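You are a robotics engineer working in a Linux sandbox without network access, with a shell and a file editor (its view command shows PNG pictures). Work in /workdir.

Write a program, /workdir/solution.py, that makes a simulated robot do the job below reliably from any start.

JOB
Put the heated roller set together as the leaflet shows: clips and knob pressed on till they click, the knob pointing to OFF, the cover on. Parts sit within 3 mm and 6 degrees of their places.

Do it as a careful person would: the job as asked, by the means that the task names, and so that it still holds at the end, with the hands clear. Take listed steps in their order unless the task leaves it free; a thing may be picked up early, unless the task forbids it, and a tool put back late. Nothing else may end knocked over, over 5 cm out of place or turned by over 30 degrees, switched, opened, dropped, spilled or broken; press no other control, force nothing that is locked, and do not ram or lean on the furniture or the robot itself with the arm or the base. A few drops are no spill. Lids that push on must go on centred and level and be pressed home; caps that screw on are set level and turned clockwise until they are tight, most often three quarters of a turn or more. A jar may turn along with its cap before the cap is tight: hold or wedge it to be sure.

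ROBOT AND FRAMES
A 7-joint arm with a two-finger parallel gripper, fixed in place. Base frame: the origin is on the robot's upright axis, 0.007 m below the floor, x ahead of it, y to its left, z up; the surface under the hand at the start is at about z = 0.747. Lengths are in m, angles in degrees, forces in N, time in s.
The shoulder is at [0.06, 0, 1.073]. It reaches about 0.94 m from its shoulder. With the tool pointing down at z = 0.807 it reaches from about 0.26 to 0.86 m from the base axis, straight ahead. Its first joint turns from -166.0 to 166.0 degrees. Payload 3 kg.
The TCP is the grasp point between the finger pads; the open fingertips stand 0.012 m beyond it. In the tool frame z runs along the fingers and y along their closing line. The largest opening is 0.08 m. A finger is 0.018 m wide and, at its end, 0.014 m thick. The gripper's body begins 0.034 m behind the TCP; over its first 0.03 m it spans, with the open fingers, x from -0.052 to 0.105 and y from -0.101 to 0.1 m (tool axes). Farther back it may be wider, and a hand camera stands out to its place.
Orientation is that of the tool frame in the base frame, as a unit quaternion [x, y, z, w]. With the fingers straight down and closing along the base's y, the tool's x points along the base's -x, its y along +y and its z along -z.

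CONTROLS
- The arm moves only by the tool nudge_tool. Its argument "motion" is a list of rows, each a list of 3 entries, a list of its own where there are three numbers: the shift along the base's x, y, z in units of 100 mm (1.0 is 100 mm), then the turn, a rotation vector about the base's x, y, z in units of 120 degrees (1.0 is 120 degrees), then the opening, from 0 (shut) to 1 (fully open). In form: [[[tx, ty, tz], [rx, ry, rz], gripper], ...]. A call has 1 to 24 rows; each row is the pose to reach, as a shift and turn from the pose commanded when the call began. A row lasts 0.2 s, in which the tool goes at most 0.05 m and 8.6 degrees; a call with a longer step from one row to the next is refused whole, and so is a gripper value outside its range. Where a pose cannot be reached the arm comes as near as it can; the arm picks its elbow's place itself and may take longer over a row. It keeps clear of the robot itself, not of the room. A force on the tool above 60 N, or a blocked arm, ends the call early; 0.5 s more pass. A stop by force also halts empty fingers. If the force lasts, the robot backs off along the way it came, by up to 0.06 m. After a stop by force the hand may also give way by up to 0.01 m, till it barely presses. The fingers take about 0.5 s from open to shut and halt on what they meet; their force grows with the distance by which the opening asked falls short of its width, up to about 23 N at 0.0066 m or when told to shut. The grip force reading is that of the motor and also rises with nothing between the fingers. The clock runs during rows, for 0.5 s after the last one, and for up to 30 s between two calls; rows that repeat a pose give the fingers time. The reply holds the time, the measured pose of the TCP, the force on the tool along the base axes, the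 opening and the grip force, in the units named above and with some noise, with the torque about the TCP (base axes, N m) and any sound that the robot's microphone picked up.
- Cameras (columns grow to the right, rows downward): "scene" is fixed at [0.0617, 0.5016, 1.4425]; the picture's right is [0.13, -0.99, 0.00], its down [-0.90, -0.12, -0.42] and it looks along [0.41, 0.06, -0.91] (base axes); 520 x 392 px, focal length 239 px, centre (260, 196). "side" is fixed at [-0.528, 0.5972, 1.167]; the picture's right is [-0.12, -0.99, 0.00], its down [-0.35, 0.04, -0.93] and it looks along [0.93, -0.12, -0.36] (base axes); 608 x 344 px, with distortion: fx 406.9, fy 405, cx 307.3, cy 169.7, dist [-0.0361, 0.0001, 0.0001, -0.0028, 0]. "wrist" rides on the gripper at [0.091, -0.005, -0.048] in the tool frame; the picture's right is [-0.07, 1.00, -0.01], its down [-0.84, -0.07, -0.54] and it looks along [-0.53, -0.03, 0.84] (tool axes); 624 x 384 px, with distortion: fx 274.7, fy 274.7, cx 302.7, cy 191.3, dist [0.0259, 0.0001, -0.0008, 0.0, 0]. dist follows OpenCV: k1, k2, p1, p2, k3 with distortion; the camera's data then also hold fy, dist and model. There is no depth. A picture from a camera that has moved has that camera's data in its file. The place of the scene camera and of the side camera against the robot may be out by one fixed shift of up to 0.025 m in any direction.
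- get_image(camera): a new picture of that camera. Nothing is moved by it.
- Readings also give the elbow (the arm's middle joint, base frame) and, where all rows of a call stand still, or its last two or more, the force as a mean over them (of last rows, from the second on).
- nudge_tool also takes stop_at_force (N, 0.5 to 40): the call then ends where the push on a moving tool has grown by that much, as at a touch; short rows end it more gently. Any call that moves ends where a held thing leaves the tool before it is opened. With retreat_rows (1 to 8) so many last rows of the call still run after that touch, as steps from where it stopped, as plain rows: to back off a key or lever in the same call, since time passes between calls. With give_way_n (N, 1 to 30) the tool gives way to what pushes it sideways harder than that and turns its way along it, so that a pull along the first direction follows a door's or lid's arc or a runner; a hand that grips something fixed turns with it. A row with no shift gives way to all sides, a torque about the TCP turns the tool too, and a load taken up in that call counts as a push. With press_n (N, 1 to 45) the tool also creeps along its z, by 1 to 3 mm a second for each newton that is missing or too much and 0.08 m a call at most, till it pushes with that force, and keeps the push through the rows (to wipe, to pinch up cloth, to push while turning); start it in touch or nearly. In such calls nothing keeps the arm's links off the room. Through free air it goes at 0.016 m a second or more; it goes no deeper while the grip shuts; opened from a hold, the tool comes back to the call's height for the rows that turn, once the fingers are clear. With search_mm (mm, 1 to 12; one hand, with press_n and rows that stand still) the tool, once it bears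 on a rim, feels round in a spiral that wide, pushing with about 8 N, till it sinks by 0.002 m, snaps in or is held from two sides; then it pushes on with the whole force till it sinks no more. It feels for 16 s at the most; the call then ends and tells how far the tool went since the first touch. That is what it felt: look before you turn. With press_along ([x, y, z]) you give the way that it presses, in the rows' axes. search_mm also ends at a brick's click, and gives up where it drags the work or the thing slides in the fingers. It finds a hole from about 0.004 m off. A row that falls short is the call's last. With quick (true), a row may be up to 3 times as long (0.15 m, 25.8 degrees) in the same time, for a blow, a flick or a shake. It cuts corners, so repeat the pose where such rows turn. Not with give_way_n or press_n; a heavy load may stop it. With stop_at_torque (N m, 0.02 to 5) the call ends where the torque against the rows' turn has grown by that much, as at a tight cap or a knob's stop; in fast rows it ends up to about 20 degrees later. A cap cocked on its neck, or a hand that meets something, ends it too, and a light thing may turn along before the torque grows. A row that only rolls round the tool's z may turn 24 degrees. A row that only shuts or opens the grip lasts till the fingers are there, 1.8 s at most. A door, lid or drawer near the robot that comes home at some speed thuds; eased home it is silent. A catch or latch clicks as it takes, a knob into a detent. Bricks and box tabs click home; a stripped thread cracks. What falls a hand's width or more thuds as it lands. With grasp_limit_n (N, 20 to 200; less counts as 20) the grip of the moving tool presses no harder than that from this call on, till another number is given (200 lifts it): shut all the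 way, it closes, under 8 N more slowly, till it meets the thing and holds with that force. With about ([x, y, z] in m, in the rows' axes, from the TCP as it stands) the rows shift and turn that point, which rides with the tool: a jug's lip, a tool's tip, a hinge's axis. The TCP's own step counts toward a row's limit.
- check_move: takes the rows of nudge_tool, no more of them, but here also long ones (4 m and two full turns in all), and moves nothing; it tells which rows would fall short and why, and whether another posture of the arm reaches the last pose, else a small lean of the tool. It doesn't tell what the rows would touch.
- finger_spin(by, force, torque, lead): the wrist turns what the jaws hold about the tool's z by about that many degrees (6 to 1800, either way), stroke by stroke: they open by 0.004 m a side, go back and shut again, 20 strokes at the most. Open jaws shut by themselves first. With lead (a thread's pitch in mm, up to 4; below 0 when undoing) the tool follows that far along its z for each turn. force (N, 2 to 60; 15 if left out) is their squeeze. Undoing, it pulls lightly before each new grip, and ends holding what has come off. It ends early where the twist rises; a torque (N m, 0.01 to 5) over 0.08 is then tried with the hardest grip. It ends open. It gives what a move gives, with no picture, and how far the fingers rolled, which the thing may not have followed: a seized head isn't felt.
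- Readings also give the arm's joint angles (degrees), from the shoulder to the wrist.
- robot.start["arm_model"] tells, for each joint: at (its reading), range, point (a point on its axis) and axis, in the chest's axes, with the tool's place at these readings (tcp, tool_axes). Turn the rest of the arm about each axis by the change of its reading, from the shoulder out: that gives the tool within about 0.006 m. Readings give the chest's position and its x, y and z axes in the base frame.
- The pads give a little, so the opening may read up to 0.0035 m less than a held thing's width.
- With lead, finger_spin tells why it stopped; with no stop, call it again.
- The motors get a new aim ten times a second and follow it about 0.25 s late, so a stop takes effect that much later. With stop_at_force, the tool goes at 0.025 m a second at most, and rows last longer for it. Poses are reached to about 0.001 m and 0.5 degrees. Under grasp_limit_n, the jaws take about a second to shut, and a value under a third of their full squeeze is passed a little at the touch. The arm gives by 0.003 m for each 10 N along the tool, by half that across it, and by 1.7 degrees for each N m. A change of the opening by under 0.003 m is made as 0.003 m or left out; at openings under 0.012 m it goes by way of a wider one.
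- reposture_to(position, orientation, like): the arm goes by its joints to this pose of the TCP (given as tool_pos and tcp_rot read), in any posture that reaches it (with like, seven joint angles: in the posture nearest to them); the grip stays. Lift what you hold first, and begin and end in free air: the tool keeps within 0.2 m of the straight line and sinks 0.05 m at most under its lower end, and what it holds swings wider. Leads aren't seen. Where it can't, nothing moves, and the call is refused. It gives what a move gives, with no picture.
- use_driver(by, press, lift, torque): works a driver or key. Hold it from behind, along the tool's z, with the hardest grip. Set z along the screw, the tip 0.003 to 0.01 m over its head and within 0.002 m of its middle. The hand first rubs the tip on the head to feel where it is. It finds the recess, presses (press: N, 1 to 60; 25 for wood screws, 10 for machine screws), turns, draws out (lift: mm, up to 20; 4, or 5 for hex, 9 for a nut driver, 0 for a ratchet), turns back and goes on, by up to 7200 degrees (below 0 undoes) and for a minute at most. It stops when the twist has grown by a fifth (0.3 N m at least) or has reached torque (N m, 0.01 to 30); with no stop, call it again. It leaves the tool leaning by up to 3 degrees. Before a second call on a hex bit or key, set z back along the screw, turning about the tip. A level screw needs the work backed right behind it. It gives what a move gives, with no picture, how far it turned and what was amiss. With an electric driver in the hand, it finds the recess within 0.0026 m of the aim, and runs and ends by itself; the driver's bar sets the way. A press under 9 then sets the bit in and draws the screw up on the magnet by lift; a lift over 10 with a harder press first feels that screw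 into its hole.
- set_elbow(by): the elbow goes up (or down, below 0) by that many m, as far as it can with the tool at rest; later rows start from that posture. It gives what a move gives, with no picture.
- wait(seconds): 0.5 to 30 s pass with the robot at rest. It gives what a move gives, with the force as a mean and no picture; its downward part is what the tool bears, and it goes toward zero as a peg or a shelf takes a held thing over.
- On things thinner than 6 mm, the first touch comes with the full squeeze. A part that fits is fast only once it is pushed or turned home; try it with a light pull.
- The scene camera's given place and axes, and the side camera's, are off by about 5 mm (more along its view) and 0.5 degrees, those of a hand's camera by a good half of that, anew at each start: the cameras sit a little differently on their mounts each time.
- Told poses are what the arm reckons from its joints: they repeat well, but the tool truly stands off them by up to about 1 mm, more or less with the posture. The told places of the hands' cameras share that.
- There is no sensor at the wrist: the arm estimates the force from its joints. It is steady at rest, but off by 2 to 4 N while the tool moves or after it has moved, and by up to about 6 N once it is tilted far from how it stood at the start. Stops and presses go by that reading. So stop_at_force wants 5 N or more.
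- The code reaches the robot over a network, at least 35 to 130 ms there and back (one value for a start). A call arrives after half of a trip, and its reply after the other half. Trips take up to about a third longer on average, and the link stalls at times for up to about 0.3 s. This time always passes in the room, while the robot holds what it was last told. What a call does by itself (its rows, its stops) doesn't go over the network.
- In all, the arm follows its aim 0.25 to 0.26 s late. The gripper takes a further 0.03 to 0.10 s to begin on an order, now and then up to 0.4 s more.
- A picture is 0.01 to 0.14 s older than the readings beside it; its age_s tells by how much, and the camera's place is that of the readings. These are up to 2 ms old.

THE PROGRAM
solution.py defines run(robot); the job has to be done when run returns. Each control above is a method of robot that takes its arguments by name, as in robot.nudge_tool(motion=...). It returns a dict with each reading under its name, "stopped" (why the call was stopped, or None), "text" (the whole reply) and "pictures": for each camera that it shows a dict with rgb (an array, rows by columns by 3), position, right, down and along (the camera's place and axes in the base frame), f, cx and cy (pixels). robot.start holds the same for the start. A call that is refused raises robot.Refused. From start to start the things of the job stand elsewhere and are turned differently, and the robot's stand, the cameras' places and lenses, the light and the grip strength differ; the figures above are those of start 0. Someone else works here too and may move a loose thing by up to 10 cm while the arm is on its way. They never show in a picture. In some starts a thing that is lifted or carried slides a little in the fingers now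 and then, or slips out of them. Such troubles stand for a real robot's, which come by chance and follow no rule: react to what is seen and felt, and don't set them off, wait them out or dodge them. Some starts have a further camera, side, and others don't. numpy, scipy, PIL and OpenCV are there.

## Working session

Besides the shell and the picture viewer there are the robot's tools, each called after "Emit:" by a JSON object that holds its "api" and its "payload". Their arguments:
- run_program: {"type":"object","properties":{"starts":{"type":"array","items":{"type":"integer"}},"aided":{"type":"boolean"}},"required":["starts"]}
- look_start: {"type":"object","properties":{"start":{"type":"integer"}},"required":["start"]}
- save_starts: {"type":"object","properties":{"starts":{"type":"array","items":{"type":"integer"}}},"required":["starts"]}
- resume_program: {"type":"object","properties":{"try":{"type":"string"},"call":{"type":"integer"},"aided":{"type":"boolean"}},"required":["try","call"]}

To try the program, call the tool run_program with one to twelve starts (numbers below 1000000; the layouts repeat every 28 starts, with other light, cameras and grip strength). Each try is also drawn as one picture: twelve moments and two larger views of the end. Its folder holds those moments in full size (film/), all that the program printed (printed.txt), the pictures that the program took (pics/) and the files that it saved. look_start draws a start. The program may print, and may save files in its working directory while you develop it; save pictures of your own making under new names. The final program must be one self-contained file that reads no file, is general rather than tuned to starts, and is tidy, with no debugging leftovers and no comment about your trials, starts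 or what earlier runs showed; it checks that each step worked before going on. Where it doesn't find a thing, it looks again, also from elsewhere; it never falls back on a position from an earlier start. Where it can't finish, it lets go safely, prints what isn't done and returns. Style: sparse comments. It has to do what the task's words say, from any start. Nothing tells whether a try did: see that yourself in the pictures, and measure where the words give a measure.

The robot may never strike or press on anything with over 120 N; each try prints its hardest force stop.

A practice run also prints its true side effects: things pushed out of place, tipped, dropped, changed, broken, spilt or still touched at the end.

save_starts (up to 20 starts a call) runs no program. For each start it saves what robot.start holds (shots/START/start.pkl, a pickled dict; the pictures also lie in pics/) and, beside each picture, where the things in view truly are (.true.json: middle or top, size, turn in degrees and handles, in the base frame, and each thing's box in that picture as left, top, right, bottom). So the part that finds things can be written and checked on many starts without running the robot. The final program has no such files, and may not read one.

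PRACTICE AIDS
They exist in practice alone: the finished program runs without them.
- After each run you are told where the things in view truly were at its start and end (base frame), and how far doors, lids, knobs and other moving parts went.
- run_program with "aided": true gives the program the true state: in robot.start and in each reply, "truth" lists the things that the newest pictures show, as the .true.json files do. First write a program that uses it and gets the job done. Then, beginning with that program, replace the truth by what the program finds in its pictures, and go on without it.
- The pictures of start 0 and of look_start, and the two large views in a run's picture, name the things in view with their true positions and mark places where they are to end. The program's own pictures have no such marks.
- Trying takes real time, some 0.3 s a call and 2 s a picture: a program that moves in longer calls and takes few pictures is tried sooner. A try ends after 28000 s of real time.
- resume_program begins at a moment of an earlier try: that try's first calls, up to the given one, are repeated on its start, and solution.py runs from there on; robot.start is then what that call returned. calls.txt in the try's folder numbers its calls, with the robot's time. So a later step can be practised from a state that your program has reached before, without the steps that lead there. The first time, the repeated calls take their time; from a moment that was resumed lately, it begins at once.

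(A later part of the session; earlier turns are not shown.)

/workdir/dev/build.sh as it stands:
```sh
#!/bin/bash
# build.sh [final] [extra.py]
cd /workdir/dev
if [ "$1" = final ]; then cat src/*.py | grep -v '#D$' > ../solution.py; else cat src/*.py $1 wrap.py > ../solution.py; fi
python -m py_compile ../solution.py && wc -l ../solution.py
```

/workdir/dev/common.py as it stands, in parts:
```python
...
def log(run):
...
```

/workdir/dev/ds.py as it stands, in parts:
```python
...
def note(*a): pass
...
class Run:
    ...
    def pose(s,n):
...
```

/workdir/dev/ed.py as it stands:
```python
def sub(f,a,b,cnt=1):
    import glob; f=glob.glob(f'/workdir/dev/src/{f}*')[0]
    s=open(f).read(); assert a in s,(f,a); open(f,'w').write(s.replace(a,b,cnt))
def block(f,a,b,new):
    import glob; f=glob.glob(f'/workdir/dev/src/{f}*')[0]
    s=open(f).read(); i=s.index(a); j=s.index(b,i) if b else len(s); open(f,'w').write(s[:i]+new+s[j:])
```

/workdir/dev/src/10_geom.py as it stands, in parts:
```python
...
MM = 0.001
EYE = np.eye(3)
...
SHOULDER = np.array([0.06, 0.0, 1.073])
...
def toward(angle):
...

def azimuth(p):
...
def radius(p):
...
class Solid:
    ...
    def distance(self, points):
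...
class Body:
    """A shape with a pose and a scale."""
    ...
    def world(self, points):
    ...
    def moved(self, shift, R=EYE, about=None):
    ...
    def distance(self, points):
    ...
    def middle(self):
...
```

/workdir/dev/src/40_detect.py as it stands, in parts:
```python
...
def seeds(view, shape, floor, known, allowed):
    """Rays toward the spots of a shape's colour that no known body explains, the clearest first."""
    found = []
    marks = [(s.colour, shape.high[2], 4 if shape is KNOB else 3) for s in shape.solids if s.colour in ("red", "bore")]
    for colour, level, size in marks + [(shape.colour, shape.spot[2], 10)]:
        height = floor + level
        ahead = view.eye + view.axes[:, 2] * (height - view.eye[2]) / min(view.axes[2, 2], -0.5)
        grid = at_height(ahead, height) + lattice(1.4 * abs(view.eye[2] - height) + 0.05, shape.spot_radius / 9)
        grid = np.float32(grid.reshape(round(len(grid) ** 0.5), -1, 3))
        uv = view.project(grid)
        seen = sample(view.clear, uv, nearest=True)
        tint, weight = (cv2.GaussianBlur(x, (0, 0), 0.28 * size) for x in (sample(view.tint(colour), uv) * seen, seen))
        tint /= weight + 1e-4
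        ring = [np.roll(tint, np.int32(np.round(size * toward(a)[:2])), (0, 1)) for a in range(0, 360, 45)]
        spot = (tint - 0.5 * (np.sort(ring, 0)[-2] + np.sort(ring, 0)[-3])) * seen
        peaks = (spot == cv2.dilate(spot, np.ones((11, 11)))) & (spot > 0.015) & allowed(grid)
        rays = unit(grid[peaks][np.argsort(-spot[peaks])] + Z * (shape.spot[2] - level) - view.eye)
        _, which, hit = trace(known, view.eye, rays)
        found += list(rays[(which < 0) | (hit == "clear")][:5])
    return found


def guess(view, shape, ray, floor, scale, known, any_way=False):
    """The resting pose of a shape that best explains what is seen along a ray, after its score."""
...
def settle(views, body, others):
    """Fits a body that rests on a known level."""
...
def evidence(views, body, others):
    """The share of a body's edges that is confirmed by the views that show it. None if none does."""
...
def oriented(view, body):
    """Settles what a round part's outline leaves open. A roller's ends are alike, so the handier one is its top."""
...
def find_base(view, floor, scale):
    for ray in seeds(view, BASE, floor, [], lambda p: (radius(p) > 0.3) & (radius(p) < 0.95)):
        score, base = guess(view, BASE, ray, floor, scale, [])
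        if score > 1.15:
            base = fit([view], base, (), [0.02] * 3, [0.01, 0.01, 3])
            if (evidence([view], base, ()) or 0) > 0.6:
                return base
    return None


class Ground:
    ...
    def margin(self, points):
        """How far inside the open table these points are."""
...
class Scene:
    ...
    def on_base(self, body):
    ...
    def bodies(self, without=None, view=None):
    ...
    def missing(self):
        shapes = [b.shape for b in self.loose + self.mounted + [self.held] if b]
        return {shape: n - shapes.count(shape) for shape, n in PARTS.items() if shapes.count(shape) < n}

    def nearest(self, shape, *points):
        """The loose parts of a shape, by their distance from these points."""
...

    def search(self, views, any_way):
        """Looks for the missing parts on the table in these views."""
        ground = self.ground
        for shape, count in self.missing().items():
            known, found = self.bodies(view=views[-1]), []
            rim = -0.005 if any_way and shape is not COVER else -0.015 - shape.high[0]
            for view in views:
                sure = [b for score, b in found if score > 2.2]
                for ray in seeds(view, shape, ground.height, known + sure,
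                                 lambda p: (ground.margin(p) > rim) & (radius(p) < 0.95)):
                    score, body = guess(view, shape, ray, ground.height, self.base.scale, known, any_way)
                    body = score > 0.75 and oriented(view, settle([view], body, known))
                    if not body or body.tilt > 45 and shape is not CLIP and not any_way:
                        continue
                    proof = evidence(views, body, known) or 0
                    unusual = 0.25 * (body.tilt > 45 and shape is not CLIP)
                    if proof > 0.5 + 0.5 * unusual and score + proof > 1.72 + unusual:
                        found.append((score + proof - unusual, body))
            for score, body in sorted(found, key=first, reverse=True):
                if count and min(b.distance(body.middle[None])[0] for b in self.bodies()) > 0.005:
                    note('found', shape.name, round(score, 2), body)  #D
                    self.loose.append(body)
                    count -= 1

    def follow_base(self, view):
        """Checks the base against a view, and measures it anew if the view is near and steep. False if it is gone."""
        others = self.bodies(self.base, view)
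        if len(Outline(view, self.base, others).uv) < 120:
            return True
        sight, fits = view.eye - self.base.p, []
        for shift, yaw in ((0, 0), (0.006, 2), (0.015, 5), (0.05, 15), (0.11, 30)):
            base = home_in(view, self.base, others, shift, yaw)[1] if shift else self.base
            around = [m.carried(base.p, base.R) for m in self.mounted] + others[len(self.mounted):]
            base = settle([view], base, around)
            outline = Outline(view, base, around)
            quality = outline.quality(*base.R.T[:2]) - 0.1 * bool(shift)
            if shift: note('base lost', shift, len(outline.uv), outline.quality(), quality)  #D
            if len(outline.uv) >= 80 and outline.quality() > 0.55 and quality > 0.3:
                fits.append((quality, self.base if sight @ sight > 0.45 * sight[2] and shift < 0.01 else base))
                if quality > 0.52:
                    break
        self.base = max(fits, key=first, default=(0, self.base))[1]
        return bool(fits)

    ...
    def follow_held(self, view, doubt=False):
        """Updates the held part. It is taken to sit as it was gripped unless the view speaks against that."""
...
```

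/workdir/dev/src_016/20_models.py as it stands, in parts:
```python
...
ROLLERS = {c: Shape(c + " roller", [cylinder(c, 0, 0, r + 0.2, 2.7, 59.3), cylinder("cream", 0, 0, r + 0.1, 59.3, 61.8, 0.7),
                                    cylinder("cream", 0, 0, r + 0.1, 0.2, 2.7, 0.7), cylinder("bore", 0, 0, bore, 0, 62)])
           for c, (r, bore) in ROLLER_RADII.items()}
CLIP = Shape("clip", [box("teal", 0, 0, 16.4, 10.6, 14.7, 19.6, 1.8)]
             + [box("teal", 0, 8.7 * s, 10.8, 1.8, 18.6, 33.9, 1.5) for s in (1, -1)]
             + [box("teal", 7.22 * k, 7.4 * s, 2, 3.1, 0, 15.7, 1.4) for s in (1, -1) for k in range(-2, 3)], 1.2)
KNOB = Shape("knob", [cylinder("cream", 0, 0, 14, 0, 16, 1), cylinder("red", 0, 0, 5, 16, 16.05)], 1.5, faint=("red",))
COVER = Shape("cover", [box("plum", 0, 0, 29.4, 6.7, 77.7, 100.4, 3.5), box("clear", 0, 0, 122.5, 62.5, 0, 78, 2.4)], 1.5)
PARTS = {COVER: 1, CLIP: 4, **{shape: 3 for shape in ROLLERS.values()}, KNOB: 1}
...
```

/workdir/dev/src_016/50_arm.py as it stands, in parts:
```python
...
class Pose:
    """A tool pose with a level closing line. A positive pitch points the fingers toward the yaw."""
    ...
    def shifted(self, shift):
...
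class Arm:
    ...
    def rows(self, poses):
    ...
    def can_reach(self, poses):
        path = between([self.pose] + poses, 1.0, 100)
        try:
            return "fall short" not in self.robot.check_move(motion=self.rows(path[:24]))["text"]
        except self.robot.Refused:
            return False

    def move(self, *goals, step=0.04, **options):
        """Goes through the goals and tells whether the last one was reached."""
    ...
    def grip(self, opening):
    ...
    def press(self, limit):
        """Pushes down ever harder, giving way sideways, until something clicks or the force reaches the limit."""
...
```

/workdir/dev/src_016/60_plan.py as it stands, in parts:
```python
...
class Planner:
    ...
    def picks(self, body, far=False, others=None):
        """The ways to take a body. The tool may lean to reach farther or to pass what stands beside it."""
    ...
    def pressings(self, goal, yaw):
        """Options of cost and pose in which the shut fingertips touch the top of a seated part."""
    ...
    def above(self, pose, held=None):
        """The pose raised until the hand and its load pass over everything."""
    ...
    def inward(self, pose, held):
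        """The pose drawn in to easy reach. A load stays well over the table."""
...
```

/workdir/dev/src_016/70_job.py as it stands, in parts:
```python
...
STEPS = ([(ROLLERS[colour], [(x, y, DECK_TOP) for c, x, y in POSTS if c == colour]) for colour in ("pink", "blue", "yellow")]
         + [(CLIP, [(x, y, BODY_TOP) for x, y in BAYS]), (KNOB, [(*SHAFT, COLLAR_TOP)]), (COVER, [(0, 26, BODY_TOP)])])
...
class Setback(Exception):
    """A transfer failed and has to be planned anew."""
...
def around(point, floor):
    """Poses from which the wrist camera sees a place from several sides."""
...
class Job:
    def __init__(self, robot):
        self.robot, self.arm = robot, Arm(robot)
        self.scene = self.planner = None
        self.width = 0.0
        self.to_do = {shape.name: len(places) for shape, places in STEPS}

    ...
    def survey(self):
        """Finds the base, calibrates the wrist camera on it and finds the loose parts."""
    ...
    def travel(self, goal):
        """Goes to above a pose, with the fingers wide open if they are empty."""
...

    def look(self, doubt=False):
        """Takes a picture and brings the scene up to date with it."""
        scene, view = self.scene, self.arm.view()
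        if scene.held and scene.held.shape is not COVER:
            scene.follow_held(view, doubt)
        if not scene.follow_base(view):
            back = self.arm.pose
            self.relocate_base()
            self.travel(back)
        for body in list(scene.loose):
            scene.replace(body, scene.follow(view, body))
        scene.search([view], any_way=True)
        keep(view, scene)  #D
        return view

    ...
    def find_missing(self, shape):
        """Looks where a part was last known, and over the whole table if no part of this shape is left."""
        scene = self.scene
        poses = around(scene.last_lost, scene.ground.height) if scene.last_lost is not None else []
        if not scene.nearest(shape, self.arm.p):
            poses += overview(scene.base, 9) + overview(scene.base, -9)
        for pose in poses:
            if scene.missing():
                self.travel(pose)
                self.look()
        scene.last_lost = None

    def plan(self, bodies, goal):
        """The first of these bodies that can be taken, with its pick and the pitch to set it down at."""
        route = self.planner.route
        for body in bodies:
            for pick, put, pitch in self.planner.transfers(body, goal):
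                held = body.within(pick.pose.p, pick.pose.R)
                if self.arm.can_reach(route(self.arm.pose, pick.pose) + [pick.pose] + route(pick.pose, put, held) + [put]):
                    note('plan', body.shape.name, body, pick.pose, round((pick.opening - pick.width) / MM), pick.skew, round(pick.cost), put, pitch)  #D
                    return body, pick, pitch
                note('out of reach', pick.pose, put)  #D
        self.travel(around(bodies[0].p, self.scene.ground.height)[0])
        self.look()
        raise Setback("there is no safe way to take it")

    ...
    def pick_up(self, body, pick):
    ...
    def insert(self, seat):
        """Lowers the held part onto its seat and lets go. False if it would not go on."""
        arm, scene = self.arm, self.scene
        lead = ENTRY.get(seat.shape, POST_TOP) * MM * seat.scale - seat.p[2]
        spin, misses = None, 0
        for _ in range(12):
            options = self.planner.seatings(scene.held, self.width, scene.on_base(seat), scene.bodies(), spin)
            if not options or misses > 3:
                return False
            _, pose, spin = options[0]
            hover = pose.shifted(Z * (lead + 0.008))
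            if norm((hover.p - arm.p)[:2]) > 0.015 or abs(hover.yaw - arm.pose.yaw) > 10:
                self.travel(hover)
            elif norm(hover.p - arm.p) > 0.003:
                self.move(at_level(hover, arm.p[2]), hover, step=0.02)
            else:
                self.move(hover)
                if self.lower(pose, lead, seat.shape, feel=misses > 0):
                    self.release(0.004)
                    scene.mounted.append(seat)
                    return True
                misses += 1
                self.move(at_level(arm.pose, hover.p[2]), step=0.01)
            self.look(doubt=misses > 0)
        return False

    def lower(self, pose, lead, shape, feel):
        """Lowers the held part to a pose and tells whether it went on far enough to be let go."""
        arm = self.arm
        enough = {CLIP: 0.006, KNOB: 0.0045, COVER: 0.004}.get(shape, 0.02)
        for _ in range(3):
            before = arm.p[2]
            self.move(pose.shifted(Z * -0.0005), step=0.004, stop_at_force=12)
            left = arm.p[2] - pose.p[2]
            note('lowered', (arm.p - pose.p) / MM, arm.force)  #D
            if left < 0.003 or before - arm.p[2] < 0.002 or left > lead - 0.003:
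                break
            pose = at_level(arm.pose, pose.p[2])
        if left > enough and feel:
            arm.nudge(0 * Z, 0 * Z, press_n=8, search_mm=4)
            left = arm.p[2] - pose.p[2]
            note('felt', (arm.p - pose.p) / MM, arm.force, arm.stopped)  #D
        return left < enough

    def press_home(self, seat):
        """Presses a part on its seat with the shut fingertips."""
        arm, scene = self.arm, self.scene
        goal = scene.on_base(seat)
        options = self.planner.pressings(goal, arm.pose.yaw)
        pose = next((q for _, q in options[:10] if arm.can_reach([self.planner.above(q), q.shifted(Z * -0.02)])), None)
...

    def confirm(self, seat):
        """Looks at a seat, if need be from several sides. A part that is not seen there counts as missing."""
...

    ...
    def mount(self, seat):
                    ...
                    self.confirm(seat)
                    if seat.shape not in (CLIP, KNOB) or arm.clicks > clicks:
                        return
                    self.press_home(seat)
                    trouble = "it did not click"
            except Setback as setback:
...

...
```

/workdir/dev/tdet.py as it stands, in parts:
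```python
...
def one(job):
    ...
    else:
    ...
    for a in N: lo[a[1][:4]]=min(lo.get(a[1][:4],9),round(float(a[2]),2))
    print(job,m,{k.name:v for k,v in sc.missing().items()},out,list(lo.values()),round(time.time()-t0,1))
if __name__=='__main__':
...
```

```bash
cd /workdir/dev; python - <<'E'
from ds import *
import collections
C=collections.Counter(); keys={}
for d in sorted(glob.glob('/workdir/runs/016_*'))[:12]:
    r=Run(os.path.basename(d))
    for c,k,o in r.log:
        keys.setdefault(c,set()).update(o)
        if o.get('heard'): C[c,str(o['heard'])]+=1
print(C); print({k:sorted(v) for k,v in keys.items() if k!='nudge_tool'})
E
grep -h drawn ../runs/01[46]_*/notes.txt | head -5; for d in ../runs/01[46]_*; do awk '/ touch /{if(t&&!c)print FILENAME,t; t=$0;c=0} / press .* 1$/{c=1; print "F",$(NF-1)} END{if(t&&!c)print FILENAME,t}' $d/notes.txt; done | tr -d ']' | sort -k2 -n | tail -12; grep -h ' touch ' ../runs/01[46]_*/notes.txt | sed -E 's/.*\) \[[^ ]+ [^ ]+ ([^]]+)\].*/\1/' | sort -n | awk '{a[NR]=$1} END{print NR,a[1],a[int(NR*.1)],a[int(NR/2)],a[int(NR*.9)],a[NR]}'
```

```text
Counter({('nudge_tool', 'snap'): 55, ('nudge_tool', 'thud'): 5})
{'get_image': ['pictures', 'stopped', 'taken', 'text', 'truth'], 'check_move': ['every row is in reach', 'pictures', 'stopped', 'text', 'truth'], 'reposture_to': ['chest axes', 'chest position', 'elbow', 'finger_force', 'finger_gap', 'force', 'joint angles', 'pictures', 'stopped', 'stops so far', 'tcp_rot', 'text', 'time', 'tool_pos', 'torque', 'truth']}
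334 drawn [-33.8 -22.1 1.3] [7.0 4.2 1.6]
../runs/014_start10/notes.txt 312 touch P(r0.68 az48 z0.815 tw102 p0) [-0.8 -0.9 -0.5 [0.0 -0.4 4.1
../runs/016_start47/notes.txt 326 touch P(r0.56 az59 z0.814 tw71 p0) [-0.1 0.5 -0.0 [-0.6 -2.1 7.4
../runs/014_start1/notes.txt 333 touch P(r0.49 az53 z0.811 tw93 p0) [0.1 -0.0 0.8 [-0.8 3.2 0.7
../runs/014_start14/notes.txt 347 touch P(r0.74 az47 z0.811 tw-54 p0) [-0.2 -0.3 -0.2 [1.0 -0.7 5.1
../runs/016_start41/notes.txt 347 touch P(r0.63 az32 z0.824 tw106 p0) [0.5 -0.4 -0.0 [-0.5 -0.9 -0.7
../runs/014_start5/notes.txt 361 touch P(r0.49 az19 z0.812 tw71 p0) [0.4 0.3 -0.0 [-0.7 -0.6 -1.3
../runs/016_start47/notes.txt 375 touch P(r0.55 az55 z0.814 tw75 p0) [-0.5 0.0 -0.3 [1.6 -1.9 7.6
../runs/016_start45/notes.txt 378 touch P(r0.57 az54 z0.816 tw20 p0) [0.3 -0.0 -0.7 [-1.8 -2.1 3.5
../runs/014_start16/notes.txt 390 touch P(r0.54 az43 z0.814 tw85 p0) [0.3 -0.7 -0.3 [0.6 -0.5 1.7
../runs/016_start51/notes.txt 427 touch P(r0.69 az4 z0.787 tw61 p0) [-0.5 0.1 0.2 [-0.2 0.7 1.9
../runs/014_start14/notes.txt 435 touch P(r0.70 az52 z0.811 tw-59 p0) [0.4 0.2 -0.0 [0.8 -1.1 3.9
../runs/014_start10/notes.txt 545 touch P(r0.67 az52 z0.815 tw98 p0) [-0.1 0.5 -0.7 [-0.4 0.7 0.2
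103 -0.7 -0.1 0.8 1.5 1.8
```

```bash
cd /workdir/dev; grep -B2 -A3 repostured ../runs/016_*/notes.txt | cut -c1-200; grep -h ' press .* 1$' ../runs/01[46]_*/notes.txt | tr -d ']' | awk '{print $(NF-1)}' | sort -n | tail -5 | tr '\n' ' '; python - <<'E'
from ds import *
import subprocess
for l in subprocess.getoutput('grep repostured ../runs/016_*/notes.txt').split('\n'):
    name=l.split('/')[2]; n=int(l.split(':')[1].split()[0]); r=Run(name)
    print(r.pose(n-1)['joint angles'],r.pose(n)['joint angles'],r.pose(n)['time']-r.pose(n-1)['time'],r.log[n-1][2]['text'][:300])
    print([o for c,k,o in r.log if c=='check_move'][0]['every row is in reach'])
E
```

```text
../runs/016_start45/notes.txt-351 plan clip B(0.4568 0.2454 0.7583 t0 y-38) P(r0.47 az32 z0.778 tw-70 p0) 16 0 4 P(r0.57 az54 z0.808 tw20 p0) None
../runs/016_start45/notes.txt-354 SETBACK clip the part is not where it was
../runs/016_start45/notes.txt:356 repostured [31.2, -16.6, 0.5, 136.3, 0.3, 60.5, -0.4]
../runs/016_start45/notes.txt-357 plan clip B(0.4626 0.2499 0.7583 t0 y-35) P(r0.47 az32 z0.778 tw-67 p0) 16 0 4 P(r0.57 az54 z0.808 tw20 p-0) None
../runs/016_start45/notes.txt-362 gripped -1.2 [0.2 -0.4 -0.2] [1.1 0.3 0.7]
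../runs/016_start45/notes.txt-365 held [0.2 -0.1 -0.5] -0.3 [-0.3 -0.1 -0.1] -4.3 [0.9, 0.92, 0.93] 0.3
--
../runs/016_start54/notes.txt-143 lowered [-0.1 0.4 -0.3] [-0.5 -0.4 1.0]
../runs/016_start54/notes.txt-147 seated 1.65 [0.2 -1.0 0.0] -3.64e-11 0.918
../runs/016_start54/notes.txt:149 repostured [30.5, -16.6, 0.4, 136.5, 0.5, 60.4, -0.4]
../runs/016_start54/notes.txt-150 plan yellow roller B(0.2945 0.2649 0.7586 t0 y-0) P(r0.35 az48 z0.782 tw27 p0) 16 0 7 P(r0.55 az49 z0.817 tw-50 p-0) None
../runs/016_start54/notes.txt-155 gripped -0.3 [-0.6 -0.3 -0.1] [-1.6 0.4 0.7]
../runs/016_start54/notes.txt-158 held [0.8 -0.0 0.6] 1.5 [-1.3 0.1 1.7] 1.4 [0.67, 0.75, 0.76] 1
44.0 44.1 45.0 48.3 49.2 [146.6, 33.7, -121.8, 134.7, 30.7, 68.0, -24.5] [31.2, -16.6, 0.5, 136.3, 0.3, 60.5, -0.4] 4.7000000000000455 time: 555.5
tool_pos: [0.4428, 0.2367, 1.0734]
tcp_rot: [-0.275, 0.961, 0.0, -0.003]
force: [-0.4, -1.4, -0.3]
torque: [0.05, -0.08, -0.13]
finger_gap: 0.0798
finger_force: 0.0
joint angles: [31.2, -16.6, 0.5, 136.3, 0.3, 60.5, -0.4]
elbow: [0.05, -0.0049, 1.3991]
chest position: [-0.0, 0.0, 1.073]


[95.1, -32.9, -57.6, 134.9, -29.5, 67.3, 23.6] [30.5, -16.6, 0.4, 136.5, 0.5, 60.4, -0.4] 2.5999999999999943 time: 238.1
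tool_pos: [0.4459, 0.2318, 1.0724]
tcp_rot: [-0.266, 0.964, 0.002, -0.002]
force: [-1.3, -0.2, 0.4]
torque: [-0.1, -0.09, 0.09]
finger_gap: 0.0799
finger_force: 0.0
joint angles: [30.5, -16.6, 0.4, 136.5, 0.5, 60.4, -0.4]
elbow: [0.05, -0.0048, 1.399]
chest position: [0.0, -0.0001, 1.073
```

```bash
cd /workdir/dev; python - <<'E'
from ed import *
block('40','    def search(self, views, any_way):','    def follow_base','''    def search(self, views, any_way):
        """Looks for the missing parts on the table in these views."""
        ground, found = self.ground, []
        for shape, view in itertools.product(self.missing(), views):
            known = self.bodies(view=view) + [b for score, b in found if score > 2.2]
            rim = -0.005 if any_way and shape is not COVER else -0.015 - shape.high[0]
            for ray in seeds(view, shape, ground.height, known, lambda p: ground.margin(p) > rim):
                score, body = guess(view, shape, ray, ground.height, self.base.scale, known, any_way)
                body = score > 0.75 and oriented(view, settle([view], body, known))
                if not body or body.tilt > 45 and shape is not CLIP and not any_way:
                    continue
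                proof = evidence(views, body, known) or 0
                unusual = 0.25 * (body.tilt > 45 and shape is not CLIP)
                if proof > 0.5 + 0.5 * unusual and score + proof > 1.72 + unusual:
                    found.append((score + proof - unusual, body))
        self.accept(found)

    def accept(self, found):
        """Takes the best of these scored bodies for the missing parts."""
        for score, body in sorted(found, key=first, reverse=True):
            if body.shape in self.missing() and min(b.distance(body.middle[None])[0] for b in self.bodies()) > 0.005:
                note('found', body.shape.name, round(score, 2), body)  #D
                self.loose.append(body)

''')
sub('40','''        shapes = [b.shape for b in self.loose + self.mounted + [self.held] if b]
        return {shape: n - shapes.count(shape) for shape, n in PARTS.items() if shapes.count(shape) < n}''','''        shapes = [b.shape for b in self.loose + self.mounted + [self.held] if b]
        return [shape for shape, count in PARTS.items() if shapes.count(shape) < count]''')
sub('40','& (spot > 0.015) & allowed(grid)','& (spot > 0.015) & allowed(grid) & (radius(grid) < 0.95)')
sub('40','lambda p: (radius(p) > 0.3) & (radius(p) < 0.95)','lambda p: radius(p) > 0.3')
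sub('70','''        self.travel(around(bodies[0].p, self.scene.ground.height)[0])
        self.look()
        raise''','''        for pose in around(bodies[0].p, self.scene.ground.height)[:3]:
            self.travel(pose)
            self.look()
        raise''')
sub('70','''        self.width = 0.0
''','''        self.width, self.doubt = 0.0, False
''')
sub('70','def look(self, doubt=False):','def look(self):')
sub('70','scene.follow_held(view, doubt)','scene.follow_held(view, self.doubt)')
sub('70','self.lower(pose, lead, seat.shape, feel=misses > 0)','self.lower(pose, lead, seat.shape)')
sub('70','''                misses += 1
''','''                misses, self.doubt = misses + 1, True
''')
sub('70','self.look(doubt=misses > 0)','self.look()')
sub('70','def lower(self, pose, lead, shape, feel):','def lower(self, pose, lead, shape):')
sub('70','COVER: 0.004}','COVER: 0.011}')
sub('70','if left > enough and feel:','if left > 0.0045 and self.doubt:')
block('70','    def press_home','    def confirm','''    def touch(self, seat):
        """Sets the shut fingertips on a part on its seat. One that stands too high counts as loose again."""
        arm, scene = self.arm, self.scene
        goal = scene.on_base(seat)
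        options = self.planner.pressings(goal, arm.pose.yaw)
        pose = next((q for _, q in options[:10] if arm.can_reach([self.planner.above(q), q.shifted(Z * -0.02)])), None)
        if not pose:
            raise Setback("there is no safe way to press it")
        self.travel(pose)
        arm.grip(0)
        if self.move(pose.shifted(Z * 0.02), step=0.02):
            self.move(pose.shifted(Z * -0.002), step=0.003, stop_at_force=8)
        note('touch', seat.shape.name, pose, (arm.p - pose.p) / MM, arm.force)  #D
        excess = arm.p[2] - pose.p[2]
        if excess > (0.003 if seat.shape is COVER else 0.006):
            scene.mounted.remove(seat)
            scene.loose.append(goal.moved(Z * excess))
            self.doubt = True
            raise Setback("it stands too high")

''')
sub('70','''                    if seat.shape not in (CLIP, KNOB) or arm.clicks > clicks:
                        return
                    self.press_home(seat)
''','''                    if seat.shape in ROLLERS.values() or arm.clicks > clicks:
                        return
                    self.touch(seat)
                    if seat.shape is COVER:
                        return
                    arm.press(54)
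''')
sub('50','''return "fall short" not in self.robot.check_move(motion=self.rows(path[:24]))["text"]''','''return "fall short" not in self.robot.check_move(motion=self.rows(path[:24]))["text"]''')
E
sed -i 's/{k.name:v for k,v in sc.missing().items()}/[k.name for k in sc.missing()]/; s/round(time.time()-t0,1))/round(time.time()-t0,1),flush=True)/' tdet.py
cat > xdrop.py <<'E'

def _assemble(self):
    self.survey()
    scene, arm = self.scene, self.arm
    rng = np.random.default_rng(int(scene.base.p[0] * 1e6))
    base = scene.base
    seats = [s for shape, places in STEPS for s in sorted([Body(shape, np.array(place) * MM * base.scale, EYE, base.scale) for place in places], key=lambda s: -radius(scene.on_base(s).p))]
    stage = int(rng.choice([0, 2, 4, 7, 9, 9, 10]))
    for s in seats[:stage]: self.mount(s)
    shapes = {0: ['pink', 'blue', 'pink', 'yellow'], 2: ['pink', 'blue', 'yellow', 'knob'], 4: ['blue', 'yellow', 'clip', 'knob'], 7: ['yellow', 'clip', 'knob', 'clip']}.get(stage, ['clip', 'knob', 'clip', 'clip'])
    for name in shapes:
        seat = next(s for s in seats[stage:] if name in s.shape.name)
        for _ in range(3):
            try:
                body = next(b for b in scene.nearest(seat.shape, SHOULDER + .5 * toward(azimuth(base.p))) if self.planner.picks(b))
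                self.pick_up(body, self.planner.picks(body)[0])
                cover = scene.nearest(COVER, arm.p)
                on = cover[0] if cover and radius(cover[0].p) < .7 and rng.random() < .25 else scene.base
                p = on.world(rng.uniform(-1, 1, 3) * (on.shape.high + .005) * [1, 1, 0])
                self.travel(self.planner.inward(Pose(p, azimuth(p), 0), None))
                arm.grip(.08); scene.held = None; PARTS[seat.shape] -= 1
                note('DROPPED', seat.shape.name, *arm.p)
                for pose in around(arm.p, scene.ground.height):
                    self.travel(pose); self.look()
                break
            except (Setback, StopIteration) as e: note('SETBACK', e)
Job.assemble = _assemble
E
./build.sh xdrop.py; timeout 500 python tdet.py 016
```

```text
1653 ../solution.py
016_start31 0 [] [] [2.44, 2.6, 2.31, 2.5, 2.38, 2.33] 25.4
016_start36 0 [] [] [2.21, 2.45, 2.43, 2.31, 2.36, 2.14] 29.8
016_start41 0 [] [] [2.62, 2.46, 2.58, 2.56, 2.39, 2.25] 26.7
016_start45 0 [] [] [2.66, 2.35, 2.61, 2.48, 2.35, 2.23] 30.8
016_start46 0 [] [] [2.47, 2.5, 2.52, 2.47, 2.3, 2.31] 27.7
016_start47 0 [] [] [2.57, 2.57, 2.49, 2.53, 2.4, 2.25] 30.7
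016_start49 0 [] [] [2.64, 2.25, 2.46, 2.27, 2.24, 2.26] 24.6
016_start50 0 [] [] [2.58, 2.53, 2.4, 2.44, 2.49, 2.21] 23.8
016_start51 0 [] [] [2.61, 2.22, 2.29, 2.34, 2.35, 2.25] 24.9
016_start53 0 [] [] [2.52, 2.47, 2.55, 2.56, 2.31, 2.16] 28.9
016_start54 0 [] [] [2.51, 2.43, 2.34, 2.25, 2.17, 2.16] 24.9
016_start55 0 [] [] [2.49, 2.59, 2.4, 2.47, 2.23, 2.27] 33.2
```

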